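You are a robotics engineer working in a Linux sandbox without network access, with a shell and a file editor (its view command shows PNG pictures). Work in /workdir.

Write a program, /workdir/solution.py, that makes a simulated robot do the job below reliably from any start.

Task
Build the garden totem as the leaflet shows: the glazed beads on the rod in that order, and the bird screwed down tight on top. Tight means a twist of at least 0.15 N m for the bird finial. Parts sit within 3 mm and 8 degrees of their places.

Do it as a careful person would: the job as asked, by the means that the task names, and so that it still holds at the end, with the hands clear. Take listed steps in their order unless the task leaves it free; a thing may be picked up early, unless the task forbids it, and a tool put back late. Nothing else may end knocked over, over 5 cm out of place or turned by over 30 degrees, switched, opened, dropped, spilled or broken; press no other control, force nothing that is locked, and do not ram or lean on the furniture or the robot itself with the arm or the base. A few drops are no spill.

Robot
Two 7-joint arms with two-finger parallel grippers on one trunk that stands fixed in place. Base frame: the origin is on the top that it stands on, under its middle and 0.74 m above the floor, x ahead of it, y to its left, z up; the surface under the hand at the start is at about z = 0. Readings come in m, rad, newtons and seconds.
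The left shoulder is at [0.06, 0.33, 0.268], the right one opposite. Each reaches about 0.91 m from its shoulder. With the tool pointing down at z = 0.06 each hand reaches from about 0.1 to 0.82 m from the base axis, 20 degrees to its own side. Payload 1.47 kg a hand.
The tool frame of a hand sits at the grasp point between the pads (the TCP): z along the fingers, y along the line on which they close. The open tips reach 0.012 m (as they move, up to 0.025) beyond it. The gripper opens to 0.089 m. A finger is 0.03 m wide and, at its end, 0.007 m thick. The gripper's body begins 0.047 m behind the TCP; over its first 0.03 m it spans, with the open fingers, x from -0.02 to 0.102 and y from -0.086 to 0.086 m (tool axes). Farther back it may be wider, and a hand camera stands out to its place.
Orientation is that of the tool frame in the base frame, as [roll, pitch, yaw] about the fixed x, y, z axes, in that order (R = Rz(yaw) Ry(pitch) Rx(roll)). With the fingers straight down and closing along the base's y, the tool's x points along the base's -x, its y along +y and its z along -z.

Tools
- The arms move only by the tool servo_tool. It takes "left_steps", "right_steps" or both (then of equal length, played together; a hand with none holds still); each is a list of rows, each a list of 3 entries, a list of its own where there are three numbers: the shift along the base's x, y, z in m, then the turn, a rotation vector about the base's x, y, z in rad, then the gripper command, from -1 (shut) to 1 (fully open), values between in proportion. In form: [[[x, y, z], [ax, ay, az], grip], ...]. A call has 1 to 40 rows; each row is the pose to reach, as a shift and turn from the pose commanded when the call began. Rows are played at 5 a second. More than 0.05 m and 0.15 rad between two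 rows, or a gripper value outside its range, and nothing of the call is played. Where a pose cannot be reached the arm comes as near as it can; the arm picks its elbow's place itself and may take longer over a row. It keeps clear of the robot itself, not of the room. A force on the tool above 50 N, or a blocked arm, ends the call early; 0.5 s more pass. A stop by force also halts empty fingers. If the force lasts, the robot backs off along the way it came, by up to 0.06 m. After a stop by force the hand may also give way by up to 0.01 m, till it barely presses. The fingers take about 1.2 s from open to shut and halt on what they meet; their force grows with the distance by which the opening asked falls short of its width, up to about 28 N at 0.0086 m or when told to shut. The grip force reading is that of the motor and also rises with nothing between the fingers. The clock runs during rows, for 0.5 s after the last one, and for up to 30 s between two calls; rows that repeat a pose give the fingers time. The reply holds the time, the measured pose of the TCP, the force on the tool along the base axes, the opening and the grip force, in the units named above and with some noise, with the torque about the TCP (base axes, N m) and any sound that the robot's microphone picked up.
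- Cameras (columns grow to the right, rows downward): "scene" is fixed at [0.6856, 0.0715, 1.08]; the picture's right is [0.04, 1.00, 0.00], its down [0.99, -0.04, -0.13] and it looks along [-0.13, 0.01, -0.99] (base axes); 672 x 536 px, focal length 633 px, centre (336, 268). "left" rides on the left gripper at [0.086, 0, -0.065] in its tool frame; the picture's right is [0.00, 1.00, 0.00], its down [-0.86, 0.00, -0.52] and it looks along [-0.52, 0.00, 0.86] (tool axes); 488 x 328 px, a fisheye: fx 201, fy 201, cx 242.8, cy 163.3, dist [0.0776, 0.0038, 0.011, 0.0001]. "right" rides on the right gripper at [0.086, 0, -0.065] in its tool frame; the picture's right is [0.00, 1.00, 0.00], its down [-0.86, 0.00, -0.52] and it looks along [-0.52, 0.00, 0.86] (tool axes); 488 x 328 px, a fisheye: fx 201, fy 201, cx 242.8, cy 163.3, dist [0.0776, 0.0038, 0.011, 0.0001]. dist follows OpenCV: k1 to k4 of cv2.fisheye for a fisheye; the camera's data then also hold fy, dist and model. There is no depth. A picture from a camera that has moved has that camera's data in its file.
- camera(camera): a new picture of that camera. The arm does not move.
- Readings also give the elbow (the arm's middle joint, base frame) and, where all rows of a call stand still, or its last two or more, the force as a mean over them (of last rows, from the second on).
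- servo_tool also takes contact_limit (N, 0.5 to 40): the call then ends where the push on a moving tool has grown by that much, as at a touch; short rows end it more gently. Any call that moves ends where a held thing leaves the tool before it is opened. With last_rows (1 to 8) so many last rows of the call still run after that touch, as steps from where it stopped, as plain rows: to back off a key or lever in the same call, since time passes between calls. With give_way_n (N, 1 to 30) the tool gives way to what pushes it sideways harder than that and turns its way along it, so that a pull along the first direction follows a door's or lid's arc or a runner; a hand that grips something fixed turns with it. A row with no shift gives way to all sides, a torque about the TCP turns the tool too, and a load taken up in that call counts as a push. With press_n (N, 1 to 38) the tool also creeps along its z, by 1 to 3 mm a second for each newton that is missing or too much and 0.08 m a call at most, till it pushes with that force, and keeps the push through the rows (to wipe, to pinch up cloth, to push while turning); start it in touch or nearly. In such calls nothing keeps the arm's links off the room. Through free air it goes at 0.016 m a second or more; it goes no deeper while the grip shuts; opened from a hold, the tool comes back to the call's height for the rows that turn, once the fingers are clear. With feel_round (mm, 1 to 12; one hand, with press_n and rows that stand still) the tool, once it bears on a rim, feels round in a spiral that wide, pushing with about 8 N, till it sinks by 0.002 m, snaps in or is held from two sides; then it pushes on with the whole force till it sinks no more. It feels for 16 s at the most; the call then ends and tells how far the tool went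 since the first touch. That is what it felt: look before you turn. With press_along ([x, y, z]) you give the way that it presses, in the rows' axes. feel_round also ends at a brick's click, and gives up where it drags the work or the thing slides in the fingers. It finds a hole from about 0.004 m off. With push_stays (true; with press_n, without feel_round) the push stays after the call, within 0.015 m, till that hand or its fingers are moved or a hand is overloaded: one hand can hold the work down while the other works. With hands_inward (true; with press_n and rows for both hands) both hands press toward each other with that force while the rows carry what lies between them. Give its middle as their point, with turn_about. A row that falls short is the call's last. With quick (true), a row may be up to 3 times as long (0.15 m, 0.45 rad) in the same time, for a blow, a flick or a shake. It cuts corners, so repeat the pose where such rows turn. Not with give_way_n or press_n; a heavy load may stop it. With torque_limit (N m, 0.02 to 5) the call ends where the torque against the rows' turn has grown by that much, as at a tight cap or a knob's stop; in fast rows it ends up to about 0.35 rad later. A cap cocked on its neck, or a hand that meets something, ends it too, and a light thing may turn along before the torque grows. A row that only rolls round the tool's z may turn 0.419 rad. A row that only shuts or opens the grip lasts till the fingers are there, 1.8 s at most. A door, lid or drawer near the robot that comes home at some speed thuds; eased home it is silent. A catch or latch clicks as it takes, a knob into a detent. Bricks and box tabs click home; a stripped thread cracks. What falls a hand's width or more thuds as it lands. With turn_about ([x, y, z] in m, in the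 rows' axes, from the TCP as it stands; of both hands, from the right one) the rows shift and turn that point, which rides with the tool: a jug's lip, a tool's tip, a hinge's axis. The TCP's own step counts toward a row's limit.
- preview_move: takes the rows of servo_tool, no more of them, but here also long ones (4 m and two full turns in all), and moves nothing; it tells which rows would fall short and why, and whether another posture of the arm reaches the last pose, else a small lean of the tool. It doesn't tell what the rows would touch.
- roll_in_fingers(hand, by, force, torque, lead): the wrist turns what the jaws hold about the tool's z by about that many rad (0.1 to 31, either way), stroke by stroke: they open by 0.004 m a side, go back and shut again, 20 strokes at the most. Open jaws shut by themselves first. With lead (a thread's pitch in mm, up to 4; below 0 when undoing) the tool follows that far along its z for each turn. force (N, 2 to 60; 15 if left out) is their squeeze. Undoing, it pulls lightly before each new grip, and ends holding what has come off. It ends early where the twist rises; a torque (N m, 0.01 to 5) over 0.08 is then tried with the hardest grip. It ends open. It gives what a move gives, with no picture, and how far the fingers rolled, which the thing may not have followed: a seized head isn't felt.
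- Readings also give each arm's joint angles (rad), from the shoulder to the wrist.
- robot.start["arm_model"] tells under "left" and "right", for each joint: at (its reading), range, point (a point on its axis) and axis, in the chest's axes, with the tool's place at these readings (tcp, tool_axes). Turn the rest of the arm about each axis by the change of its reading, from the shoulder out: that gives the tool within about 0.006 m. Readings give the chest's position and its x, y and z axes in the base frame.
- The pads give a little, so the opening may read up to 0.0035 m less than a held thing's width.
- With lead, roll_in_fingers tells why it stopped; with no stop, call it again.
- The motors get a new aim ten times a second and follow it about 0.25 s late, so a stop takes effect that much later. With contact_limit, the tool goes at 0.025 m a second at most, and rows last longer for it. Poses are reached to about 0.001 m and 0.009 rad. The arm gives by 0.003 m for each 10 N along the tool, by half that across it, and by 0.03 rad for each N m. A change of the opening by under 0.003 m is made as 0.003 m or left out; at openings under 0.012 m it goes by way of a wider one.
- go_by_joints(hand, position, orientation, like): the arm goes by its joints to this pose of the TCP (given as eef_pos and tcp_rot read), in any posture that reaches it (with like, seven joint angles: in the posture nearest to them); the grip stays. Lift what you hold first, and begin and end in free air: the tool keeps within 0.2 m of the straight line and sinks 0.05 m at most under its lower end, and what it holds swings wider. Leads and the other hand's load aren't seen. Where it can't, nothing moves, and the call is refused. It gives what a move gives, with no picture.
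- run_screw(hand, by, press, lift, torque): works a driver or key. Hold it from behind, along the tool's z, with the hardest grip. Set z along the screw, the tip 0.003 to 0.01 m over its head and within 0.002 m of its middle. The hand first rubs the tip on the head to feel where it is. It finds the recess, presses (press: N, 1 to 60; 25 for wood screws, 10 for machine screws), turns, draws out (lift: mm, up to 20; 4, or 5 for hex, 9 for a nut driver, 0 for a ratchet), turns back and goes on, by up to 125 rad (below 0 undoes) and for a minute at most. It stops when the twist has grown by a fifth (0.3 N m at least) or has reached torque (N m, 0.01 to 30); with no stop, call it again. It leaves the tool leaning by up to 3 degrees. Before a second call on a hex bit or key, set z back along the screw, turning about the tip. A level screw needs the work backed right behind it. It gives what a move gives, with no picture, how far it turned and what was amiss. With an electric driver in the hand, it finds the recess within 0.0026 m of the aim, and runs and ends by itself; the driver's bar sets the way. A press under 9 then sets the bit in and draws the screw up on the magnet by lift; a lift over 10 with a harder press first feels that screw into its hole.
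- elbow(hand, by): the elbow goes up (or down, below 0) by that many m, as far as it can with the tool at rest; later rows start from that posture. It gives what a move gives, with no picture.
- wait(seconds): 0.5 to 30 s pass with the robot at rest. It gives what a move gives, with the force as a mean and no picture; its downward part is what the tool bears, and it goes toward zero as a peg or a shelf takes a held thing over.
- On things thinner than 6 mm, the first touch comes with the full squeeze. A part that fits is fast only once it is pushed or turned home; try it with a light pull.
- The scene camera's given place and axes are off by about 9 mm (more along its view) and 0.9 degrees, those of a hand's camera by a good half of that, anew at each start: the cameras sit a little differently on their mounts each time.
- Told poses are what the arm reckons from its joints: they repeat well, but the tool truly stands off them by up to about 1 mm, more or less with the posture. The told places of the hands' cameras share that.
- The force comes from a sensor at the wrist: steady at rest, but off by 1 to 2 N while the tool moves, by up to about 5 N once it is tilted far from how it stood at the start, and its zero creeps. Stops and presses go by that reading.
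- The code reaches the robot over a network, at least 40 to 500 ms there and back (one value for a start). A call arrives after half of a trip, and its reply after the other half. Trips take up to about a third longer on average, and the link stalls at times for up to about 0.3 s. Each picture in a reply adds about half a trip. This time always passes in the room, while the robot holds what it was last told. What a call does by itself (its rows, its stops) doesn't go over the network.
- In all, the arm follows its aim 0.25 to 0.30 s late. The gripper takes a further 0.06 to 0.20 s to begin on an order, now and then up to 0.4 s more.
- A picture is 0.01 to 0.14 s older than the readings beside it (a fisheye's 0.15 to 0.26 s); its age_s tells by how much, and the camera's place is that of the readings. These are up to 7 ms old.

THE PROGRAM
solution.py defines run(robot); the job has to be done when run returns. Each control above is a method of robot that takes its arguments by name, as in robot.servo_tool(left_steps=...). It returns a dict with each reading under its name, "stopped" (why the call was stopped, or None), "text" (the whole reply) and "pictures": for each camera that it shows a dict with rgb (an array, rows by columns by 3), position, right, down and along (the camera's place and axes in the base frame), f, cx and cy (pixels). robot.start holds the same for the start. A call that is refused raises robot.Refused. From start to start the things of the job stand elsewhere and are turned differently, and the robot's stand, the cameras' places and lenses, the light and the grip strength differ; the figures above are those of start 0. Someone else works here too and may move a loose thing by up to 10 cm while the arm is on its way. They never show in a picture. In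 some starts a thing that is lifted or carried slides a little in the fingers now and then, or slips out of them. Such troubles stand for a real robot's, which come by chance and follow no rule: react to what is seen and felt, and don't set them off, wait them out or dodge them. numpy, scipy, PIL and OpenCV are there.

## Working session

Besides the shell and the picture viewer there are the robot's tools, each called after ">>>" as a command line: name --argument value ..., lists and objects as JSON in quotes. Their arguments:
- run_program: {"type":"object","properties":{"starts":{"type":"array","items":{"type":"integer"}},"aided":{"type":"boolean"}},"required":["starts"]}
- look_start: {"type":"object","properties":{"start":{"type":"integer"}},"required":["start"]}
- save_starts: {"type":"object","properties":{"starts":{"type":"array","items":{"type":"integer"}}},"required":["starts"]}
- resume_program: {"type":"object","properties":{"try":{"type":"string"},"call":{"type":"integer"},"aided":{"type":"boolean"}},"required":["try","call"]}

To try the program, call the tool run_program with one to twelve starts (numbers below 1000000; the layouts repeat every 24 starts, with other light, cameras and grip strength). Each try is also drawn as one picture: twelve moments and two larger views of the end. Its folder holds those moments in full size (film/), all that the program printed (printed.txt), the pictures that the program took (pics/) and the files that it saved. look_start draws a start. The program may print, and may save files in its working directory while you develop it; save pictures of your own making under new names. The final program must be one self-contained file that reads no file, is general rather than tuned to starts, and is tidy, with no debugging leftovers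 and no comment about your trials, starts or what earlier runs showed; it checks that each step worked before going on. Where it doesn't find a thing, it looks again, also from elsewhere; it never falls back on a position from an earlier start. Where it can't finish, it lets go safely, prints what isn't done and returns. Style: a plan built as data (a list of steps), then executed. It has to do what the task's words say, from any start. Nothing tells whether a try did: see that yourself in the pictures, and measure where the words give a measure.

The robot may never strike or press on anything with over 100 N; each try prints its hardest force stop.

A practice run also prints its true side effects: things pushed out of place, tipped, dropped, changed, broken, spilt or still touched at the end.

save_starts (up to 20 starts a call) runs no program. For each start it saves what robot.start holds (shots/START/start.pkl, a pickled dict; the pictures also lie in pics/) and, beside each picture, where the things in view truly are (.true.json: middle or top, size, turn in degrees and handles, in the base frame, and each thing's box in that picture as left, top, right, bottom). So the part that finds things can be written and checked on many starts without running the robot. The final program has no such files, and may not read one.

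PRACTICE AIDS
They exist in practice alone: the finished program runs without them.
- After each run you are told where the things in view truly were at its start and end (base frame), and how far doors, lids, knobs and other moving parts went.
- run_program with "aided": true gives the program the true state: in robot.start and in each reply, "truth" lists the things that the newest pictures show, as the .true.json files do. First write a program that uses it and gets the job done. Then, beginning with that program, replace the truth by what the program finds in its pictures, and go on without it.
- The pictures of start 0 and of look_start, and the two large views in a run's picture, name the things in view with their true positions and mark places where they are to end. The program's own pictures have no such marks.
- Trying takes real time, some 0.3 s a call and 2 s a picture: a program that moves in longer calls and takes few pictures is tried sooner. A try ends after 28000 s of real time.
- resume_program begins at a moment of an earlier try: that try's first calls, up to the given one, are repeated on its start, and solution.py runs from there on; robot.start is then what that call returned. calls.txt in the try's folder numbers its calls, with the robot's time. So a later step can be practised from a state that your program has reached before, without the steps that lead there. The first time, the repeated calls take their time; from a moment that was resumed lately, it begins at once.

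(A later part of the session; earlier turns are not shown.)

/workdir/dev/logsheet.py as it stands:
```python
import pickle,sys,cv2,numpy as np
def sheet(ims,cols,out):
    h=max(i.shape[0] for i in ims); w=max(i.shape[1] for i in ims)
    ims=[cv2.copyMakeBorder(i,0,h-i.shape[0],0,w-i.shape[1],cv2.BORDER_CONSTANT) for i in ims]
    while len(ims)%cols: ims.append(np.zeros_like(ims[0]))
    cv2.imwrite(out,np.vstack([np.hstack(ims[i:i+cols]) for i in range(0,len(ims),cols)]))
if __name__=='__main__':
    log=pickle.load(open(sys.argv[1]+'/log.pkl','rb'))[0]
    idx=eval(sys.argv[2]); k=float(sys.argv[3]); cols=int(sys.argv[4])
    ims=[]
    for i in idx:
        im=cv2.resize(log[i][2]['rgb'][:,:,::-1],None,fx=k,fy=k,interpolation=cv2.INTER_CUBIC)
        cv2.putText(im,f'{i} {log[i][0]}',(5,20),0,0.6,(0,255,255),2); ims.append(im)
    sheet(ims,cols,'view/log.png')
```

```bash
cd /workdir && cat src/70_scout.py src/75_grasps.py
```

```text
# ---------------------------------------------------------------- looking about

class Scout:
    """Keeps the room's places true to what the cameras show."""

    def __init__(self, robot, room, arms):
        self.robot, self.room, self.arms = robot, room, arms
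        self.scene = Camera(robot, "scene")

    def arms_for(self, place):
        """Both arms, the one that is better placed for a point first."""
        return sorted(self.arms, key=lambda arm: abs(np.linalg.norm((place - arm.chain.shoulder)[:2]) - 0.42))

    def look(self, arm, target, distance, slant, unlike=()):
        """A picture of a target, about `slant` off the plumb line, from another side than the views in `unlike`."""
        arm.other.park()
        lean = slant - angle_between(GAZE, UP)
        headings, steeper, farther = grid(np.arange(16) * np.pi / 8, [-0.5, -0.25, 0, 0.25], [0, 0.4]).T
        turns = np.array([leaning(heading, lean + more) for heading, more in zip(headings, steeper)])
        eyes = target - distance * (1 + farther[:, None]) * (turns @ GAZE)
        costs, postures = arm.best_postures([[Pose(eye - R @ EYE, R)] for eye, R in zip(eyes, turns)])
        costs += 2 * np.abs(steeper) + 3 * farther
        if np.linalg.norm((target - self.room.foot.p)[:2]) > FOOT_RADIUS:
            costs += 4 * self.room.hidden(eyes, target + 0.01 * UP, 0.0) + self.room.hidden(eyes, target, 0.02)
        for view in unlike:
            costs += 5 * np.maximum(unit(eyes - target) @ unit(view.pose.p - target) - 0.5, 0)
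        costs[arm.free_room(postures) < TRAVEL_ROOM] = np.inf
        arm.travel(postures, costs)
        return arm.view()

    def find_bench(self):
        """Find the board, the leaflet and the foot roughly. The robot stands on the bench's deep side."""
        room, cameras = self.room, [self.scene] + [arm.camera for arm in self.arms]
        views = [View(self.robot.start["pictures"][camera.name], camera) for camera in cameras]
        for again in range(3):
            if again:
                for arm in self.arms:
                    arm.shift(0.06 * UP)
                views += [camera.view() for camera in cameras]
            board, board_seen = find_rim("board", views, flat_pose(0.5, 0, 0), (0.25, 0.35, np.pi / 2), 0.035, 0.012)
            room.board = board @ flat_pose(0, 0, np.pi * (board.inward([0, 0, 0])[1] > 0))
            room.leaflet, leaflet_seen = find_rim("leaflet", views, room.board @ flat_pose(0, -0.3, 0),
                                                  (0.15, 0.08, 0.3), 0.02, 0.012)
            if self.find_foot(views) and board_seen > 0.6 and leaflet_seen > 0.3:
                break
        else:
            raise Trouble("the board, the foot or the leaflet is not to be seen")
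        room.back = max(-BENCH[0, 1], *(0.085 - room.board.inward(arm.chain.shoulder)[1] for arm in self.arms))
        self.note_parts(views)
        for arm in self.arms:
            if arm.pose.p[2] < 0.3:
                arm.shift((0.3 - arm.pose.p[2]) * UP)

    def find_foot(self, views):
        foot, seen = find_rim("foot", views, self.room.board, (0.25, 0.12, 0), 0.02, 0.012)
        if seen > 0.4:
            self.room.foot = Pose(foot.p)
        return seen > 0.4

    def note_parts(self, views):
        """Note the loose parts that are new in the views, or gone from their places and seen elsewhere."""
        room = self.room
        for name in set(SHAPES) - set(room.stack) - {arm.load for arm in self.arms}:
            if name in room.loose:
                points = room.loose[name].p + 0.012 * CIRCLE
                clear = [view for view in views
                         if view.shows(view.pixels(points)).all() and not room.hidden(view.pose.p, points[0])]
                if not clear or any(view.finds(SHAPES[name].glaze, points).mean() > 0.3 for view in clear):
                    continue
            places = likely_places(name, views, room)
            if places:
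                room.loose[name] = Pose(places[0])

    def calibrate(self, arm):
        """Learn where a hand's camera truly sits, from looks at the foot and the beads round it."""
        room, views = self.room, []
        for distance, slant in ((0.36, 0.55), (0.24, 0.8), (0.42, 0.3), (0.22, 0.9), (0.3, 0.7)):
            try:
                views.append(self.look(arm, room.foot.p + 0.04 * UP, distance, slant, views))
            except OutOfReach:
                continue
        if len(views) < 3 or not self.find_foot(views):
            raise Trouble(f"the {arm.name} camera gets too few looks at the foot")
        marks = fit_mount(arm.camera, views, [(FOOT, room.foot)], (16, 10, 6, 4))
        room.foot = marks[0][1]
        self.note_parts(views)
        for name in (name for name in room.loose if name != "bird"):
            fit = standing_fit(name, views, crossing(name, views, room.loose[name].p, room), room)
            if fit.quality > 0.4 and room.level_ground(fit.pose.p, fit.shape.radius):
                marks.append((fit.shape, fit.pose))
        room.foot = arm.camera.foot = fit_mount(arm.camera, views, marks, (4, 3, 2.5))[0][1]
        if Fit(FOOT, room.foot, views, [MM, MM, 0, 0, 0, 0], (2.5,)).quality < 0.5:
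            raise Trouble(f"the {arm.name} camera's pictures do not agree")
        return views

    def survey(self):
        """Calibrate both hand cameras, and find the board and the leaflet exactly."""
        room = self.room
        for arm in sorted(self.arms, key=lambda arm: np.linalg.norm(arm.pose.p - room.foot.p)):
            arm.park()
        self.note_parts([self.scene.view()])
        views = [view for arm in self.arms for view in self.calibrate(arm)]
        room.board = find_rim("board", views, room.board, (0.04, 0.02, 0.04), 0.01, 0.004)[0]
        room.leaflet = find_rim("leaflet", views, room.leaflet, (0.04, 0.03, 0.06), 0.012, 0.005)[0]
        room.leaflet_doubt = 0.01

    def look_by_any(self, target, distance, slant, unlike=()):
        for arm in self.arms_for(target):
            try:
                return self.look(arm, target, distance, slant, unlike)
            except OutOfReach:
                continue

    def search(self, name):
        """Places to try for a part: where it was seen last, then what ever more looks over the bench show."""
        room = self.room
        if name in room.loose:
            yield room.loose[name].p
        for arm in self.arms:
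            arm.park()
        yield from likely_places(name, [self.scene.view()], room)[:2]
        for x, y in ((-0.2, 0), (0.2, 0), (-0.45, 0), (0.45, 0), (0, -0.12), (-0.4, -0.35), (0.4, -0.35), (0, -0.5)):
            view = self.look_by_any(room.board.outward([x, y, 0]), 0.4, 0.4)
            if view:
                yield from likely_places(name, [view], room)[:2]

    def examine(self, name, place):
        """The pose of a part near a place, from close looks; also brings its neighbours up to date."""
        room, views, unseen = self.room, [], 0
        while len(views) < 4 and unseen < 2:
            view = self.look_by_any(place, 0.19, 0.85, views[-2:])
            if view is None:
                break
            views.append(view)
            self.note_parts([view])
            near = [p for p in likely_places(name, [view], room) if np.linalg.norm(p - place) < 0.15]
            place, unseen = near[0] if near else place, unseen + (not near)
            fit = resting_fit(name, views[-2:], place, room) if len(views) > 1 else None
            if fit and fit.worst > 0.4:
                for other, pose in room.loose.items():
                    if other != name and np.linalg.norm(pose.p - place) < 0.17:
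                        beside = resting_fit(other, views[-2:], pose.p, room)
                        room.loose[other] = beside.pose if beside.worst > 0.3 else pose
                return fit.pose

    def locate(self, name):
        for place in self.search(name):
            pose = self.examine(name, place)
            if pose:
                self.room.loose[name] = pose
                return pose
        raise Trouble(f"the {name} is nowhere to be seen")

    def sight_foot(self, view):
        """Tells whether a view shows the foot about where it is believed to stand, and refines that place."""
        fit, camera = Fit(FOOT, view.camera.foot, [view], [0.004, 0.004, 0, 0, 0, 0]), view.camera
        seen = fit.quality > 0.4 and np.linalg.norm(fit.pose.p - camera.foot.p) < 0.005
        if seen:
            self.room.foot = camera.foot = camera.foot.toward(fit.pose, 0.35)
        return seen

    def seek_foot(self, arm):
        """Find the foot anew with one arm's camera, from three sides."""
        room, views = self.room, []
        for _ in range(3):
            views.append(self.look(arm, room.foot.p + 0.04 * UP, 0.36, 0.5, views))
            self.find_foot(views)
        fit = Fit(FOOT, room.foot, views, [0.004, 0.004, 0, 0, 0, 0], (12, 8, 4, 2.5))
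        if fit.quality < 0.3:
            raise Trouble("the foot is not to be seen")
        room.foot = arm.camera.foot = fit.pose

    def on_rod(self, name, views):
        """The fit of a part at its seat on the rod, if the views show it about there."""
        seat, bird = self.room.seat(name), name == "bird"
        guesses = [Pose(seat + 0.004 * UP, turn(k * np.pi / 6 * UP)) for k in range(12)] if bird else [Pose(seat)]
        fit = max((Fit(SHAPES[name], guess, views, [2 * MM, 2 * MM, 0.005, 0.02, 0.02, 0.3 * bird], (10, 5, 2.5))
                   for guess in guesses), key=lambda fit: fit.quality)
        if fit.quality > 0.3 and np.linalg.norm((fit.pose.p - seat)[:2]) < 0.006:
            return fit

    def see_on_rod(self, name):
        """Look at a part's seat on the rod from one side after the other; gives its fit once two views show it."""
        views = []
        for _ in range(4):
            view = self.look_by_any(self.room.seat(name), 0.22, 1.1, views)
            if view is None:
                raise Trouble("there is no way to look at the totem")
            views.append(view)
            fit = len(views) > 1 and self.on_rod(name, views[-2:])
            if fit:
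                return fit


# ---------------------------------------------------------------- ways to hold a part

HOVER = 0.012                       # height over the rod's top from which a part is put on
HEADINGS = np.arange(24) * np.pi / 12
LEANS = np.radians([-90, -75, -60, -45, -30, -15, 0, 15, 26, 33, 40, 50, 60, 75, 90])
PAD_MARGINS = {0.012: 0.0, 0.009: 0.3, 0.0065: 0.7, 0.0047: 1.2, 0.0036: 1.8}      # contact to pad's rim: cost
SOCKET_WIDTH, BODY_WIDTH = 0.029, 0.026
STANDING = 0.5                      # a bird that tilts by more than this lies


class Grasp:
    """A pose of the tool round a part. Grasps of one `family` differ only in how deep they take the part."""

    def __init__(self, part, tool, width, cost, family):
        self.part, self.tool, self.width, self.cost, self.family = part, tool, width, cost, family
        self.held = tool.inverse() @ part

    def way(self):
        """From above, at right angles to the line on which the fingers close."""
        across = self.tool.R[:, 1]
        return [self.tool.shifted(0.075 * unit(UP - across * across[2])), self.tool]

    def reversed(self):
        """The same pinch with the camera on the other side."""
        return Grasp(self.part, self.tool @ flat_pose(0, 0, np.pi), self.width, self.cost, ("reversed", self.family))


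def pinches(part, point, axes, width, family):
    """Grasps that pinch a point of a part, with the pads' low corners reaching less and less far past it.

    The low corners are those that are low as the part lies, or those that will be low once it stands.
    """
    R = part.R @ axes
    if R[2, 2] > -0.4 or abs(R[2, 1]) > 0.6:
        return []
    low_sides = {round(np.clip(-frame[2, 0] / 0.25, -1, 1), 1) for frame in (R, axes)}
    return [Grasp(part, Pose(part.outward(point) - R @ [side * (PAD - margin), 0, finger_tip(width) - margin], R),
                  width, cost + 3 * R[2, 1] ** 2 + 1 + R[2, 2], family)
            for side in low_sides for margin, cost in PAD_MARGINS.items()]


def spins(name, pose):
    """All poses that a bead looks the same in, beginning with its y axis level."""
    level = unit(np.cross(UP, pose.axis)) if abs(pose.axis[2]) < 0.9999 else pose.R[:, 1]
    R = np.column_stack([np.cross(level, pose.axis), level, pose.axis])
    flips = [R] if SHAPES[name].waist else [R, R @ turn([0, np.pi, 0])]
    return [Pose(pose.p, flip @ turn(heading * UP)) for flip in flips for heading in HEADINGS]


def waist_grasps(name, pose):
    shape = SHAPES[name]
    leans = LEANS + np.pi * (name == "cone" and pose.tilt > 2.6)
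    return [grasp for k, part in enumerate(spins(name, pose)) for lean in leans
            for grasp in pinches(part, shape.waist * UP, leaning(0, lean), 2 * shape.radius, (k, lean))]


def end_grasps(name, pose):
    """Grasps by the two ends, for a part that lies on its side."""
    point, width = ([-0.009, 0, -0.006], 0.042) if name == "bird" else ([0, 0, 0], SHAPES[name].height)
    return [grasp for flip in (-1, 1) for heading in HEADINGS
            for grasp in pinches(pose, point, turn(heading * UP) @ turn([flip * np.pi / 2, 0, 0]), width,
                                 ("ends", flip, heading))]


def socket_grasps(pose, pitches=(0.0, 0.3, 0.6)):
    """Grasps of the lying bird by its socket, the camera at the socket's end; a pitch leans the hand off the body."""
    grasps = []
    for roll in HEADINGS:
        for pitch in pitches:
            R = pose.R @ turn(roll * UP) @ leaning(0, np.pi / 2 + pitch)
            for margin, cost in ((0.009, 0.0), (0.006, 0.8), (0.0035, 1.6)):
                contact = [-0.009 + 0.002 * pitch, 0, finger_tip(SOCKET_WIDTH) - margin + 0.003 * pitch]
                tool = Pose(pose.outward([0, 0, -0.0205]) - R @ contact, R)
                if R[2, 2] < -0.6:
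                    grasps.append(Grasp(pose, tool, SOCKET_WIDTH, cost + 3 * abs(pitch) + 6 * R[2, 1] ** 2, (roll, pitch)))
    return grasps


def body_grasps(pose):
    """The two grasps of the bird from over its back, in which it is screwed on."""
    return [Grasp(pose, pose @ Pose((finger_tip(BODY_WIDTH) - 0.009) * UP, leaning(heading, 0)), BODY_WIDTH, 0.0, heading)
            for heading in (0, np.pi)]


def all_grasps(name, pose):
    """Every way to hold a part, whatever can be done with it then."""
    if name != "bird":
        return waist_grasps(name, pose) + end_grasps(name, pose)
    by_socket = socket_grasps(pose, (-0.45, -0.25, 0.0, 0.3, 0.6))
    return by_socket + [grasp.reversed() for grasp in by_socket] + body_grasps(pose) + end_grasps(name, pose)


def tool_arrays(poses):
    return np.array([pose.p for pose in poses]), np.array([pose.R for pose in poses])


def clear_grasps(arm, name, grasps):
    """The best grasp of each family at which the hand touches nothing else."""
    best = {}
    for width in {grasp.width for grasp in grasps}:
        alike = [grasp for grasp in grasps if grasp.width == width]
        ground, others = arm.hand_room(*tool_arrays([grasp.tool for grasp in alike]), [width, width + 2 * SLACK], name)
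        for grasp, below, beside in zip(alike, ground, others):
            grasp.cost += 300 * max(0.004 - below, 0) + 120 * max(0.015 - beside, 0)
            if below > 1.2 * MM and beside > 0 and grasp.cost < best.get(grasp.family, (np.inf,))[0]:
                best[grasp.family] = grasp.cost, grasp
    return [grasp for _, grasp in best.values()]


def passes_rod(arm, name, held, width):
    """Whether a bead that is held like this can go down to its seat with the hand clear of the rod and the stack."""
    room = arm.room
    seat = room.seat(name)
    tool = Pose(seat) @ held.inverse()
    rod = tool.inward(seat + np.linspace(0, ROD_TOP - seat[2], 40)[:, None] * UP)
    hand = tool.outward(np.vstack([HAND_POINTS, finger_points(width), finger_points(width + 2 * SLACK)]))
    return tool.axis[2] < 0.15 and palm_gap(rod).min() > ROD_RADIUS + 3 * MM and room.totem_gap(hand).min() > 0.7 * MM


def over_rod(room, name, height=HOVER):
    return room.foot.p + UP * (ROD_TOP + SHAPES[name].height / 2 + height)


def rod_ways(arm, name, held, width):
    """Ways onto the rod from all sides: a place to look from, over the rod, at the seat, and away; with costs."""
    room, ways = arm.room, []
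    for heading in HEADINGS:
        hover, seated = (Pose(p, turn(heading * UP)) @ held.inverse() for p in (over_rod(room, name), room.seat(name)))
        back = 0.025 * UP - 0.08 * (hover.R @ GAZE) * [1, 1, 0]
        ways.append([hover.shifted(back), hover, seated, seated.backed(0.08)])
    beside = np.minimum(*(arm.hand_room(*tool_arrays([way[k] for way in ways]), [width + 2 * SLACK], name)[1]
                          for k in (2, 3)))
    return ways, np.where(beside > 0.005, 100 * np.maximum(0.03 - beside, 0), np.inf)


def reaches_rod(arm):
    """Whether an arm can set the bird on the rod."""
    ways, extra = rod_ways(arm, "bird", body_grasps(Pose([0, 0, 0]))[0].held, BODY_WIDTH)
    return bool(np.isfinite(arm.best_postures(ways)[0] + extra).any())


def threading_grasps(arm, name, pose):
    """The grasps of a bead in which this arm can also put it on the rod."""
    grasps, passing, costs = [], {}, {}
    for grasp in waist_grasps(name, pose):
        key = (grasp.family[1], *np.round(grasp.held.p, 3))
        if key not in passing:
            passing[key] = passes_rod(arm, name, grasp.held, grasp.width)
        if passing[key]:
            grasps.append(grasp)
    grasps = clear_grasps(arm, name, grasps)
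    for grasp in grasps:
        lean = grasp.family[1]
        if lean not in costs:
            ways, extra = rod_ways(arm, name, grasp.held, grasp.width)
            costs[lean] = (arm.best_postures(ways)[0] + extra).min()
        grasp.cost += 0.5 * costs[lean]
    return grasps


def useful_grasps(arm, name, pose):
    """The grasps that lead on to the rod. For a lying bird they lead to the other hand first."""
    if name != "bird":
        return threading_grasps(arm, name, pose)
    if pose.tilt > STANDING:
        return clear_grasps(arm, name, socket_grasps(pose))
    return clear_grasps(arm, name, body_grasps(pose)) if reaches_rod(arm) else []


def lies_handy(arms, name, pose):
    """Whether one of the arms has a useful grasp of a part that lies like this."""
    return any(np.isfinite(arm.best_postures([grasp.way() for grasp in useful_grasps(arm, name, pose)])[0]).any()
               for arm in arms)


def resting_ways(arm, lay):
    """Ways to put the held part down on a free spot of the board, upright if it can be; with postures and costs."""
    room, name, shape = arm.room, arm.load, SHAPES[arm.load]
    spots = room.board.outward(grid(np.arange(-0.24, 0.25, 0.04), [-0.09, -0.03, 0.03, 0.09], [BOARD[2]]))
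    free = np.minimum.reduce([room.parts_gap(spots + 0.015 * UP), room.totem_gap(spots), room.leaflet_gap(spots) - 0.06])
    stretch = np.abs([np.linalg.norm((spots - a.chain.shoulder)[:, :2], axis=1) - 0.44 for a in (arm, arm.other)])
    spot_costs = 60 * np.maximum(0.09 - free, 0) + np.dot([20, 60], np.maximum(stretch - 0.14, 0)) + stretch.sum(0)
    spot_costs[free < shape.bound + 0.005] = np.inf
    ways, costs = [], []
    on_side = [(turn([0, angle, 0]), 6.0) for angle in (-CONE_ON_SIDE, CONE_ON_SIDE) if name == "cone"]
    for R, cost in [(np.eye(3), 0.0), (lay.R, 4.0)] + on_side:
        tool = Pose(shape.depth(R) * UP, R) @ arm.held.inverse()
        lift = max(1.5 * MM - tool.outward(np.vstack([HAND_POINTS, finger_points(arm.width)]))[:, 2].min(), 0)
        for k in np.argsort(spot_costs)[:20]:
            for heading in HEADINGS[::2]:
                down = Pose(spots[k] + lift * UP, turn(heading * UP)) @ tool
                ways.append([down.shifted(0.075 * UP), down])
                costs.append(cost + spot_costs[k] + 700 * lift)
    ground, others = arm.hand_room(*tool_arrays([way[1] for way in ways]), [arm.width + 2 * SLACK], name)
    reach, postures = arm.best_postures(ways)
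    costs, handy = np.where((ground > 0) & (others > 0.01), reach + costs, np.inf), {}
    for k in np.argsort(costs)[:np.isfinite(costs).sum()]:
        part = ways[k][1] @ arm.held
        key = tuple(np.round([*part.p, *part.axis], 2))
        if key not in handy and len(handy) < 30 and sum(handy.values()) < 2:
            handy[key] = lies_handy((arm, arm.other), name, part)
        costs[k] += 0 if handy.get(key) else 12
    return ways, postures, costs


def taking_ways(bird):
    """Ways to take the bird from the other hand: two poses to look at it from, then the grasp."""
    return [[(grasp.tool @ flat_pose(0, 0, roll)).backed(0.11), grasp.tool.backed(0.11), grasp.tool]
            for grasp in body_grasps(bird) for roll in (-1.1, 1.1)]


def way_room(arm, ways):
    """Least distance of the hand from the things of the room at the poses of each way."""
    return np.min([arm.hand_room(*tool_arrays(poses), [0.05], "bird") for poses in zip(*ways)], axis=(0, 1))


def meeting_postures(giver):
    """Postures of the giver in which the other hand can take the bird by its body; with costs."""
    taker, room, random = giver.other, giver.room, giver.random
    gives, takes = [], []
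    while len(gives) < 500:
        place = room.board.outward(random.uniform([-0.3, -0.1, 0.13], [0.3, 0.1, 0.26]))
        toward = place - giver.chain.shoulder
        heading = np.arctan2(toward[1], toward[0]) + random.uniform(-1.5, 1.5)
        give = Pose(place, leaning(heading, random.uniform(0.3, 1.5)) @ turn(random.uniform(-0.5, 0.5) * UP))
        if room.totem_gap(place[None])[0] > 0.09:
            takes.append(taking_ways(give @ giver.held)[len(gives) % 4])
            gives.append([give, give.backed(0.12)])
    give_costs, postures = giver.best_postures(gives)
    near = np.minimum.reduce([giver.free_room(postures), way_room(giver, gives), way_room(taker, takes)])
    costs = give_costs + taker.best_postures(takes)[0] + [8 * way[0].p[2] for way in gives]
    return postures, np.where(near > TRAVEL_ROOM, costs, np.inf)
```

```bash
cd /workdir && cat src/80_job.py; head -20 runs/025_start141/log.txt | cut -c1-260
```

```text
# ---------------------------------------------------------------- the steps of the job

PITCH, THREAD = 1.25 * MM, 8.5 * MM         # the thread's pitch and length
TIGHT = 0.15                        # N m
# Where the rod is tried for the hole, one place after the other: along the fingers and across them.
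TRIALS = np.array([(0, 0), (3, 0), (-3, 0), (0, 2.5), (0, -2.5), (6, 0), (-6, 0),
                   (3, 3), (-3, -3), (3, -3), (-3, 3)]) * MM


class Job:
    """The steps that the plan is made of. Each checks its result and raises Trouble if it has not worked."""

    def __init__(self, robot):
        self.robot, self.room, readings = robot, Room(), dict(robot.start)
        left, right = self.arms = [Arm(robot, name, self.room, readings) for name in ("left", "right")]
        left.other, right.other = right, left
        self.scout = Scout(robot, self.room, self.arms)

    # ---- picking up and putting down

    def close_on(self, arm, name, grasp):
        """Slide the open fingers round a part and shut them."""
        arm.width, arm.way_out = grasp.width, [arm.pose]
        arm.ease(grasp.tool)
        arm.set_gap(0)
        if abs(arm.gap - grasp.width) > 0.005:
            raise Trouble(f"the fingers did not close on the {name} as expected")
        arm.load, arm.held = name, grasp.held.shifted((grasp.tool.p - arm.pose.p) @ arm.pose.R * [1, 0, 1])

    def take(self, arm, name, grasps):
        """Pick a loose part up by the best of some grasps."""
        costs, postures = arm.best_postures([grasp.way() for grasp in grasps])
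        costs[arm.free_room(postures) < 0.005] = np.inf
        grasp = grasps[arm.travel(postures, costs + [grasp.cost for grasp in grasps])]
        arm.set_gap(grasp.width + 2 * SLACK)
        view = arm.view()
        self.scout.note_parts([view])
        fit = Fit(SHAPES[name], grasp.part, [view], [MM, MM, MM, 0, 0, 0], (5, 2.5))
        moved = fit.quality < 0.25 or np.linalg.norm(fit.pose.p - grasp.part.p) > 0.008
        if moved or not clear_grasps(arm, name, [grasp]):
            raise Trouble(f"the {name} or its neighbours do not lie as they did")
        self.room.loose[name] = grasp.part
        self.close_on(arm, name, grasp)
        arm.withdraw()
        arm.check_hold()

    def take_by_any(self, name, grasps_for):
        """Pick a part up with whichever arm can; gives that arm, or None."""
        for arm in self.scout.arms_for(self.room.loose[name].p):
            try:
                arm.other.park()
                self.take(arm, name, grasps_for(arm))
                return arm
            except OutOfReach:
                continue

    def put_down(self, arm):
        """Stand the held part on a free spot of the board."""
        name = arm.load
        arm.other.park()
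        ways, postures, costs = resting_ways(arm, self.room.loose[name])
        above, down = ways[arm.travel(postures, costs)]
        arm.way_out = [above]
        arm.ease(down.shifted(0.03 * UP))
        arm.slide(down.shifted(-0.006 * UP), step=0.002, contact_limit=3)
        self.room.loose[name] = arm.pose @ arm.held
        arm.let_go(above)

    def move_aside(self, name):
        """Bring a part that lies awkwardly to a better place."""
        arm = self.take_by_any(name, lambda arm: clear_grasps(arm, name, all_grasps(name, self.room.loose[name])))
        if arm is None:
            raise Trouble(f"neither hand can get at the {name}")
        self.put_down(arm)

    def hand_over(self, giver):
        """Pass the bird, held by its socket, to the other hand, which takes it by its body."""
        taker = giver.other
        giver.travel(*meeting_postures(giver))
        ways = taking_ways(giver.pose @ giver.held)
        _, facing, tool = taker.begin(ways, np.where(way_room(taker, ways) > 0.5 * TRAVEL_ROOM, 0, np.inf))
        taker.set_gap(0.05)
        views = [taker.view()]
        taker.slide(facing)
        views.append(taker.view())
        giver.check_hold()
        guesses = [giver.pose @ Pose([0, 0, 0], turn([0, pivot, 0])) @ giver.held for pivot in (0, -0.35, 0.35)]
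        fit = max((Fit(SHAPES["bird"], guess, views, [0.005] * 3 + [0.15] * 3, (14, 8, 4, 2.5)) for guess in guesses),
                  key=lambda fit: fit.quality)
        if fit.worst < 0.45:
            raise Trouble("the bird is not to be made out in the fingers")
        grasp = max(body_grasps(fit.pose), key=lambda grasp: grasp.tool.R[:, 0] @ tool.R[:, 0])
        taker.slide(grasp.tool.backed(0.08))
        self.close_on(taker, "bird", grasp)
        taker.way_out = []
        giver.let_go(giver.pose.backed(0.12))
        taker.check_hold()
        giver.park()

    def fetch(self, name):
        """Get a part into a hand so that it can go on the rod; gives the arm."""
        for _ in range(4):
            pose = self.scout.locate(name)
            arm = self.take_by_any(name, lambda arm: useful_grasps(arm, name, pose))
            if arm is None:
                self.move_aside(name)
            elif name != "bird" or pose.tilt <= STANDING:
                return arm
            else:
                self.hand_over(arm)
                if reaches_rod(arm.other):
                    return arm.other
                self.put_down(arm.other)
        raise Trouble(f"there is no grasp of the {name} that suits the rod")

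    # ---- at the rod

    def face_rod(self, arm):
        """Bring the held part near the rod and see where the foot stands; gives the way onto the rod."""
        way = arm.begin(*rod_ways(arm, arm.load, arm.held, arm.width))
        if self.scout.sight_foot(arm.view()):
            return way
        self.scout.seek_foot(arm)
        return arm.begin(*rod_ways(arm, arm.load, arm.held, arm.width))

    def set_on_rod(self, arm, depth):
        """Get the rod at least `depth` deep into the held part's hole; gives the wrench in free air.

        Touches on both sides of the hole tell the level of the rod's top. Where the rod then meets the hole's rim,
        it pushes the part toward the middle, and the hand follows.
        """
        name, way = arm.load, self.face_rod(arm)
        hover = Pose(over_rod(self.room, name), way[1].R @ arm.held.R) @ arm.held.inverse()
        across, expected, touches = hover.R[:, 1], hover.p[2] - HOVER, []
        arm.way_out = [hover, way[0]]
        arm.ease(hover)
        idle = arm.wrench
        for aside in (0.008, -0.008):
            arm.step_over(hover.shifted(aside * across), max(touches, default=expected + 0.005) + 0.005)
            if arm.feel_down(expected - 0.008, idle, MM, 3):
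                touches.append(arm.pose.p[2])
            arm.check_hold()
        if not touches:
            raise Trouble(f"the {name} does not meet the rod")
        top = max(touches)
        arm.held = arm.held.shifted((expected - top) * UP @ hover.R)
        for along, aside in TRIALS:
            arm.step_over(hover.shifted(along * np.cross(UP, across) + aside * across), top + 0.003)
            for _ in range(5):
                arm.feel_down(top - depth - 0.003, idle, MM, 3)
                arm.check_hold()
                if arm.pose.p[2] < top - depth:
                    return idle
                if arm.pose.p[2] > top - 1.5 * MM and not arm.side_push(idle).any():
                    break
        raise Trouble(f"the {name} does not go onto the rod")

    def lower(self, arm, idle):
        """Slide the held bead down the rod to its seat and let it go."""
        name = arm.load
        seated = self.room.seat(name)[2] - (arm.pose.R @ arm.held.p)[2]
        for _ in range(int((arm.pose.p[2] - seated) / 0.02) + 12):
            if arm.holds and arm.pose.p[2] > seated + 0.002:
                arm.feel_down(max(arm.pose.p[2] - 0.02, seated - MM), idle, 0.005, 6, righting=True)
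        if arm.holds and arm.pose.p[2] > seated + 0.01:
            raise Trouble(f"the {name} sticks on the rod")
        self.room.stack.append(name)
        arm.let_go(arm.pose.backed(0.08))

    def confirm(self, name, views=()):
        """The pose of a part on the rod. It counts as being there till it has been seen somewhere else."""
        scout = self.scout
        fit = views and scout.on_rod(name, views) or scout.see_on_rod(name)
        if not fit:
            scout.seek_foot(scout.arms_for(self.room.foot.p)[0])
            fit = scout.see_on_rod(name)
        if not fit:
            scout.locate(name)
            self.room.stack.remove(name)
            raise Trouble(f"the {name} is not on the rod")
        self.room.loose.pop(name, None)
        return fit.pose

    def grip_on_rod(self, bird):
        """Bring a hand's open fingers round the bird where it sits, in line with the rod; gives the arm."""
        seat = self.room.seat("bird")
        place = seat + np.clip(bird.p[2] - seat[2], 0, THREAD) * UP
        grasps = body_grasps(Pose(place, swing(bird.axis, UP) @ bird.R))
        for arm in self.scout.arms_for(seat):
            with suppress(OutOfReach):
                arm.other.park()
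                above, tool = arm.begin([grasp.way() for grasp in grasps])
                arm.set_gap(OPEN)
                arm.width, arm.way_out = OPEN, [above]
                arm.ease(tool)
                return arm
        raise Trouble("neither hand can get at the bird on the rod")

    def run_down(self, arm):
        """Turn the bird on, stroke by stroke, till the twist rises; the fingers are left shut on it.

        The hand sinks with the thread. The bird draws it toward the rod's axis, and the next grip is taken there.
        """
        lowest = body_grasps(Pose(self.room.seat("bird")))[0].tool.p[2]
        place = arm.pose.p
        place[2] = np.clip(place[2], lowest, lowest + THREAD)
        for _ in range(22):
            arm.set_gap(OPEN)
            wrist = arm.chain.wrist_sense * arm.q[6]
            back = np.pi * np.floor((wrist + 2.6) / np.pi)
            arm.roll(-back)
            arm.step_over(Pose(place, swing(arm.pose.axis, -UP) @ arm.pose.R), place[2])
            arm.set_gap(0)
            if abs(arm.gap - BODY_WIDTH) > 0.006:
                raise Trouble("the fingers did not close on the bird as expected")
            gripped, angle = arm.pose.p, min(np.pi, 1.6 - wrist + back)
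            sink = min(place[2] - lowest, PITCH * angle / (2 * np.pi))
            if arm.roll(angle, sink + 0.5 * MM, torque_limit=0.1):
                return
            place = np.r_[(gripped + arm.pose.p)[:2] / 2, place[2] - sink]
        raise Trouble("the bird turns without coming to a stop")

    def tighten(self, arm):
        """Run the bird down and pull it up to twice the twist that counts as tight.

        For the last part the hand presses down on the totem, so that the foot does not turn along.
        """
        arm.set_gap(OPEN)
        idle, twist = arm.wrench, 0.0
        self.run_down(arm)
        for _ in range(16):
            arm.roll(0.05, press_n=15, push_stays=True)
            twist = max(twist, (arm.wrench - idle)[1, 2])
            if twist > 2 * TIGHT:
                break
        arm.roll(0.0, press_n=2)
        arm.withdraw()
        if twist < 1.3 * TIGHT:
            raise Trouble(f"the bird takes a twist of only {twist:.2f} N m")

    # ---- the steps

    def survey(self):
        self.scout.find_bench()
        self.scout.survey()

    def thread(self, name):
        views = []
        if name not in self.room.stack:
            arm = self.fetch(name)
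            self.lower(arm, self.set_on_rod(arm, 0.005))
            views = [arm.view()]
        self.confirm(name, views)

    def screw_on_bird(self):
        if "bird" in self.room.stack:
            arm = self.grip_on_rod(self.confirm("bird"))
        else:
            arm = self.fetch("bird")
            idle = self.set_on_rod(arm, 0.0032)
            for _ in range(2):
                arm.feel_down(arm.pose.p[2] - 0.003, idle, MM, 6)
            self.room.stack.append("bird")
            arm.load, arm.width, arm.way_out = None, OPEN, [arm.pose.backed(0.075)]
        self.tighten(arm)
        if self.confirm("bird").p[2] > self.room.seat("bird")[2] + 0.003:
            raise Trouble("the bird sits too high")

    def clear_hands(self):
        for arm in self.arms:
            arm.park()

    def tidy(self):
        """Bring both hands into free air and empty them. A part that has fallen is sought under the hand."""
        for arm in self.arms:
            if arm.load:
                arm.rest(6)
            if arm.load and not arm.holds:
                below = (arm.pose @ arm.held).p * [1, 1, 0]
                self.room.loose[arm.load] = Pose(below + 0.027 * UP)
                if np.linalg.norm(below - self.room.foot.p) < 0.015:
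                    self.room.stack.append(arm.load)
                arm.load = None
            arm.withdraw()
        for arm in self.arms:
            if arm.load:
                self.put_down(arm)


# ---------------------------------------------------------------- the plan

BEADS = ["drum", "disc", "ball", "fluted", "cone", "barrel"]        # as the leaflet shows them, from the foot up
ATTEMPTS = 10


def build_plan(job):
    """The job as a list of steps: what each is for, its action and the action's arguments."""
    return ([("find the foot and the parts", job.survey)]
            + [(f"put the {name} bead on the rod", job.thread, name) for name in BEADS]
            + [("screw the bird down tight", job.screw_on_bird), ("take the hands away", job.clear_hands)])


def carry_out(job, purpose, action, *arguments):
    """Try a step till it has worked; tells whether it has."""
    for _ in range(ATTEMPTS):
        try:
            job.tidy()
            action(*arguments)
            return True
        except (Trouble, job.robot.Refused) as trouble:
            print(f"Trouble in the step '{purpose}': {trouble}")
    return False


def run(robot):
    job = Job(robot)
    plan = build_plan(job)
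    while plan and carry_out(job, *plan[0]):
        plan.pop(0)
    if plan and job.room.foot:
        carry_out(job, *plan[-1])
    for purpose, *_ in plan[:-1] or plan:
        print(f"Not done: {purpose}")
    if not plan:
        print("The totem is built and the bird is tight.")
   [0] pic 0 scene 
   [0] pic 1 right 
   [0] pic 2 left 
>> cal t=0 call 0
   [1] servo l t=2.2 p=[0.491, 0.421, 0.3] F=[-0.2, 0.0, 0.0] T=[-0.01, -0.04, -0.01] gap=0.0888 g=0.0   
   [2] go_by r t=5.1 p=[0.3944, -0.4874, 0.4291] F=[0.3, 0.0, -0.2] T=[0.01, 0.06, 0.0] gap=0.0888 g=0.1 [ 0.96  0.19 -1.59  1.41  0.15  2.09 -1.31] dq=0.05 
   [3] go_by r t=6.7 p=[0.3425, -0.6129, 0.3798] F=[-0.1, -0.3, -0.2] T=[0.04, -0.01, 0.0] gap=0.0888 g=0.0 [ 1.2   0.46 -2.26  1.85  0.35  1.6  -1.27] dq=0.05 
   [4] go_by l t=9.9 p=[0.3558, 0.6564, 0.4146] F=[-0.6, -0.6, 0.1] T=[0.09, -0.08, 0.04] gap=0.0888 g=0.1 [-1.64  0.2   0.77  1.31  0.15  1.93  2.7 ] dq=0.10 the left upper arm leant on something, up to 13 N
   [5] go_by l t=11.6 p=[0.1631, 0.7164, 0.38] F=[-0.1, -0.2, 0.1] T=[0.04, -0.01, -0.01] gap=0.0888 g=0.0 [-2.34 -0.4   0.81  1.85  0.28  1.58  2.08] dq=0.07 
   [6] pic 3 scene cal
   [7] go_by l t=14.2 p=[0.5958, 0.2272, 0.3598] F=[0.0, 0.3, -0.3] T=[-0.04, 0.0, 0.0] gap=0.0888 g=0.2 [-2.   -0.32  2.19  1.47 -0.17  1.42  1.17] dq=0.13 
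   [8] go_by l t=16.0 p=[0.4681, 0.174, 0.2822] F=[0.2, 0.1, 0.3] T=[-0.01, 0.03, 0.0] gap=0.0888 g=0.0 [-1.87  0.22  2.3   2.03 -0.16  1.25  1.67] dq=0.11 
   [9] servo l t=17.0 p=[0.4686, 0.1743, 0.2823] F=[0.1, -0.3, -0.2] T=[0.04, 0.01, 0.0] gap=0.0888 g=0.0   
   [10] pic 4 left cal
   [11] go_by l t=18.8 p=[0.5934, 0.0933, 0.4478] F=[-0.7, -0.7, 0.0] T=[0.09, -0.1, 0.06] gap=0.0888 g=0.1 [-1.75 -0.11  2.13  1.5   0.02  1.15  1.14] dq=0.23 
   [12] go_by l t=21.3 p=[0.4808, 0.0287, 0.1657] F=[0.3, 0.2, 0.2] T=[-0.03, 0.05, 0.02] gap=0.0888 g=0.0 [-1.95 -0.51  2.44  1.63  0.26  1.37 -0.35] dq=0.09 
   [13] servo l t=22.3 p=[0.4811, 0.0289, 0.1661] F=[0.4, 0.6, 0.1] T=[-0.07, 0.06, 0.03] gap=0.0888 g=0.0   
   [14] pic 5 left cal
   [15] go_by l t=24.3 p=[0.4076, -0.0106, 0.2687] F=[0.3, 0.3, 0.1] T=[-0.04, 0.04, 0.01] gap=0.0888 g=0.0 [-1.71 -0.2   2.44  1.7   0.05  1.43 -1.15] dq=0.07 
   [16] go_by l t=25.8 p=[0.307, 0.0296, 0.3334] F=[0.1, -0.2, 0.4] T=[0.04, 0.02, 0.0] gap=0.0888 g=0.1 [-1.44  0.41  2.48  2.05 -0.26  1.43 -1.63] dq=0.12 
```

```bash
cd /workdir && ls runs/025_start141 runs/025_start141/film runs/025_start141/pics | head -60; cat dev/t_touch.py; cat dev/t2.py; cat runs/025_start141/printed.txt | head -20
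```

```text
runs/025_start141:
calls.txt
film
film.png
log.pkl
log.txt
pics
printed.txt
solution.py

runs/025_start141/film:
00_0s.png
01_30s.png
02_55s.png
03_91s.png
04_134s.png
05_187s.png
06_239s.png
07_335s.png
08_460s.png
09_603s.png
10_670s.png
11_769s.png

runs/025_start141/pics:
000_left.json
000_left.png
000_right.json
000_right.png
000_scene.json
000_scene.png
008_scene.json
008_scene.png
013_left.json
013_left.png
018_left.json
018_left.png
022_left.json
022_left.png
027_left.json
027_left.png
031_left.json
031_left.png
038_right.json
038_right.png
043_right.json
043_right.png
048_right.json
048_right.png
053_right.json
053_right.png
058_right.json
058_right.png
063_left.json
063_left.png
067_left.json
067_left.png
072_left.json
072_left.png
080_left.json
import sys; exec(open('dev/lib.py').read()); exec(open('dev/fake.py').read())
log,T,calls,S=pickle.load(open(f'/workdir/runs/{sys.argv[1]}/log.pkl','rb'))
n0=int(sys.argv[2]); pic=int(sys.argv[3])
TT=log[pic][4]; room=true_room(TT); r,A=fake_arms(S,room); room.leaflet_doubt=0
for n,name,k,rep in calls:
    if n!=n0: continue
    h=k.get('hand') or ('left' if 'left_steps' in k else 'right'); a=A[h=='right']; q=np.array(rep[h+'_joint angles'])
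    print(rep['text'])
    P=Pose(rep[h+'_eef_pos'],Rotation.from_euler('xyz',rep[h+'_tcp_rot']).as_matrix())
    pts=P.outward(np.vstack([HAND_POINTS,finger_points(rep[h+'_finger_gap'])]))
    print('axis',P.axis,'x',P.R[:,0])
    for nm,pose in room.loose.items():
        g=SHAPES[nm].gap(pose.inward(pts)); print(nm,TT[nm]['centre'],TT[nm]['tilt'],TT[nm]['yaw'],'%.1f'%(g.min()*1e3),P.inward(pts[g.argmin()])*1e3,'palm %.1f'%(palm_gap(P.inward(pose.outward(SHAPES[nm].points))).min()*1e3))
    for nm in('ground','totem','leaflet'):
        g=getattr(room,nm+'_gap')(pts); print(nm,'%.1f'%(g.min()*1e3),P.inward(pts[g.argmin()])*1e3)
    b=a.balls(q[None])[2][0]; print('balls z-r',((b[:,2]-LINK_BALLS[:,4])*1e3).round(0),'leaflet',((room.leaflet_gap(b)-LINK_BALLS[:,4])*1e3).round(0),'totem',((room.totem_gap(b)-LINK_BALLS[:,4])*1e3).round(0))
import sys; exec(open('dev/lib.py').read()); exec(open('dev/fake.py').read())
log,T,calls,S=pickle.load(open(f'/workdir/runs/{sys.argv[1]}/log.pkl','rb'))
room=true_room(log[5][4]); r,A=fake_arms(S,room); room.leaflet_doubt=0
print(log[5][4]['leaflet'])
prev={}
for n,name,k,rep in calls:
    if name=='camera': continue
    h=k.get('hand') or ('left' if 'left_steps' in k else 'right'); a=A[h=='right']; q=np.array(rep[h+'_joint angles'])
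    qs=np.linspace(prev.get(h,q),q,15); prev[h]=q
    p,R,b=a.balls(qs); g=room.leaflet_gap(b)-LINK_BALLS[:,4]
    pts=p[:,None]+np.vstack([HAND_POINTS,finger_points(rep[h+'_finger_gap'])])@R.transpose(0,2,1); gh=room.leaflet_gap(pts)
    if min(g.min(),gh.min())<float(sys.argv[2]): print(n,name,h,'links %.0f (ball %d)'%(g.min()*1e3,g.min(0).argmin()),'hand %.0f (pt %d)'%(gh.min()*1e3,gh.min(0).argmin()))
Trouble in the step 'put the disc bead on the rod': the right hand was stopped in row 4 (right hand): the force on the tool changed by as much as was asked; the commanded pose now lies on the row's line, as far along as the tool got
The totem is built and the bird is tight.
t 769.4 calls 401 pics 58 cpu 37
```

>>> look_start --start 141

```text
t: 0.0
left_eef_pos: [0.4911, 0.4211, 0.2891]
left_tcp_rot: [-3.141, 0.0, 3.142]
left_contact_force: [0.0, 0.0, 0.0]
left_ft_torque: [0.0, 0.0, 0.0]
left_finger_gap: 0.0888
left_grip_force: 0.0
left_joint angles: [-0.068, -0.129, -0.133, 2.005, -0.017, 1.265, 2.948]
left_elbow: [0.0731, 0.3381, 0.565]
right_eef_pos: [0.3893, -0.0422, 0.3145]
right_tcp_rot: [-3.141, 0.0, -3.142]
right_contact_force: [0.0, 0.0, 0.0]
right_ft_torque: [0.0, 0.0, 0.0]
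right_finger_gap: 0.0888
right_grip_force: 0.0
right_joint angles: [0.648, -0.143, 0.066, 1.948, 0.01, 1.337, -2.431]
right_elbow: [0.066, -0.321, 0.566]
chest position: [0.0, -0.0, 0.2682]
chest axes: [[1.0, -0.0002, 0.0], [0.0002, 1.0, 0.0], [0.0, 0.0, 1.0]]
pictures: runs/027_start141/pics/000_scene.png, runs/027_start141/pics/000_right.png, runs/027_start141/pics/000_left.png
```

View /workdir/runs/025_start141/film.png

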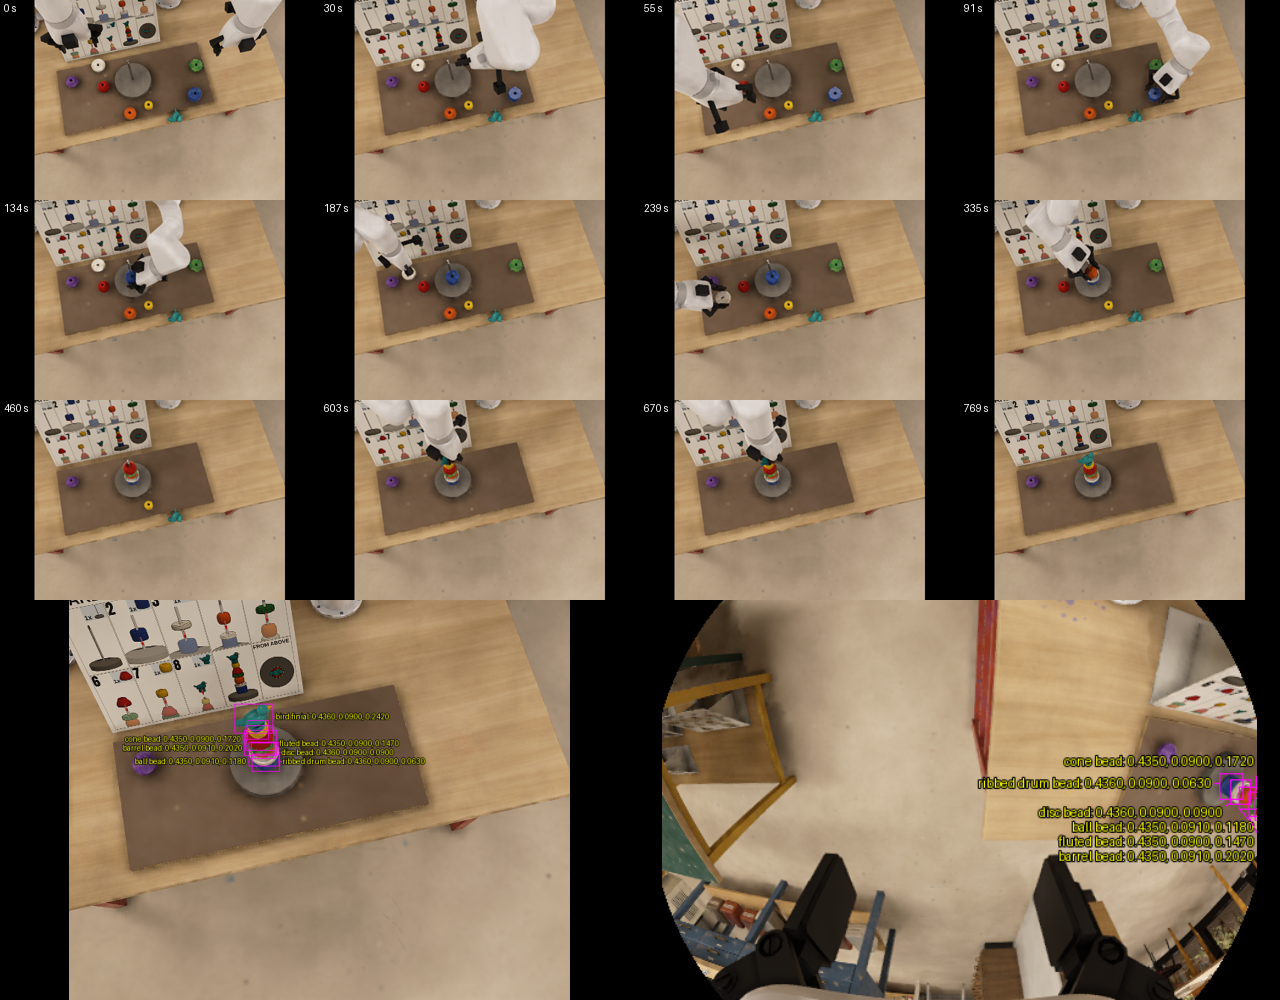

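```bash
cd /workdir && cat dev/lib.py dev/fake.py
```

```text
import glob,pickle,json,os,sys,time
sys.path.insert(0,'/workdir/dev')
exec(''.join(open(f).read() for f in sorted(glob.glob('/workdir/src/*.py'))))
from logsheet import sheet
np.set_printoptions(precision=2,suppress=True,linewidth=170)
TRUE_NAMES={'ribbed drum bead':'drum','disc bead':'disc','ball bead':'ball','fluted bead':'fluted','cone bead':'cone','barrel bead':'barrel','lozenge bead':'lozenge','bird finial':'bird','totem foot':'foot','totem ware board':'board','garden totem leaflet':'leaflet'}
def draw(view,shape,pose,edges=None,size=300,r=None):
    rays,_,_=outline(view,shape,pose,1.5); px=view.pixels_of_rays(rays); c=(px.min(0)+px.max(0))/2
    r=r or max(np.ptp(px,axis=0).max()*0.65,20); k=size/(2*r)
    M=np.array([[k,0,size/2-k*c[0]],[0,k,size/2-k*c[1]]])
    im=cv2.warpAffine(view.rgb[:,:,::-1],M,(size,size),flags=cv2.INTER_CUBIC)
    for p in (px-c)*k+size/2: cv2.circle(im,tuple(np.round(p).astype(int).tolist()),0,(255,255,255),1)
    return im
def cam(mount=None):
    c=Camera(None,''); c.mount=mount or c.mount; return c
def shot(s):
    S=pickle.load(open(f'/workdir/shots/{s}/start.pkl','rb')); T={}
    for c in('left','right','scene'):
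        for t in json.load(open(f'/workdir/shots/{s}/pics/000_{c}.true.json'))['things']: T[TRUE_NAMES[t['name']]]=t
    return S,T
# a kinematic stand-in for the robot: checks planning without the simulator
class Fake:
    class Refused(Exception): pass
    def __init__(s,S):
        s.start=S; s.rd={k:v for k,v in S.items() if k not in('pictures',)}; s.n=0; s.ch={h:Chain(S['arm_model'][h],np.array(S['chest position'])) for h in('left','right')}; s.legs=0
    def setq(s,h,q):
        p,R,_,_=s.ch[h].forward(np.array(q)[None]); s.rd[h+'_joint angles']=list(q); s.rd[h+'_eef_pos']=p[0]; s.rd[h+'_tcp_rot']=roll_pitch_yaw(R[0])
    def go_by_joints(s,hand,position,orientation,like):
        s.setq(hand,like); s.legs+=1; return dict(s.rd,stopped=None)
    def servo_tool(s,**k):
        h='left' if 'left_steps' in k else 'right'; q=np.array(s.rd[h+'_joint angles'])[None]; p,R,_,_=s.ch[h].forward(q)
        assert len(k[h+'_steps'])<=40
        for d,r,g in k[h+'_steps']: q,ok=s.ch[h].follow(q,p+d,turn(r)@R,6)
        s.setq(h,q[0]); s.rd[h+'_finger_gap']=(g+1)/2*OPEN; return dict(s.rd,stopped=None)
def true_room(T):
    room=Room(); B=flat_pose(*T['board']['centre'][:2],np.radians(T['board']['yaw']))
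    room.board=B@flat_pose(0,0,np.pi*(B.inward([0,0,0])[1]>0)); room.foot=Pose(T['foot']['centre'][:2]+[0])
    room.leaflet=flat_pose(*T['leaflet']['centre'][:2],np.radians(T['leaflet']['yaw']+180)) if 'leaflet' in T else flat_pose(.16,.055,-np.pi/2)
    for n in SHAPES:
        if n in T: room.loose[n]=Pose(T[n]['centre'])
    room.back=max(.645,*(.085-room.board.inward([.06,y,0])[1] for y in(.33,-.33)))
    return room
def fake_arms(S,room):
    r=Fake(S); rd=dict(r.rd); A=[Arm(r,h,room,rd) for h in('left','right')]; A[0].other,A[1].other=A[1],A[0]; return r,A
```

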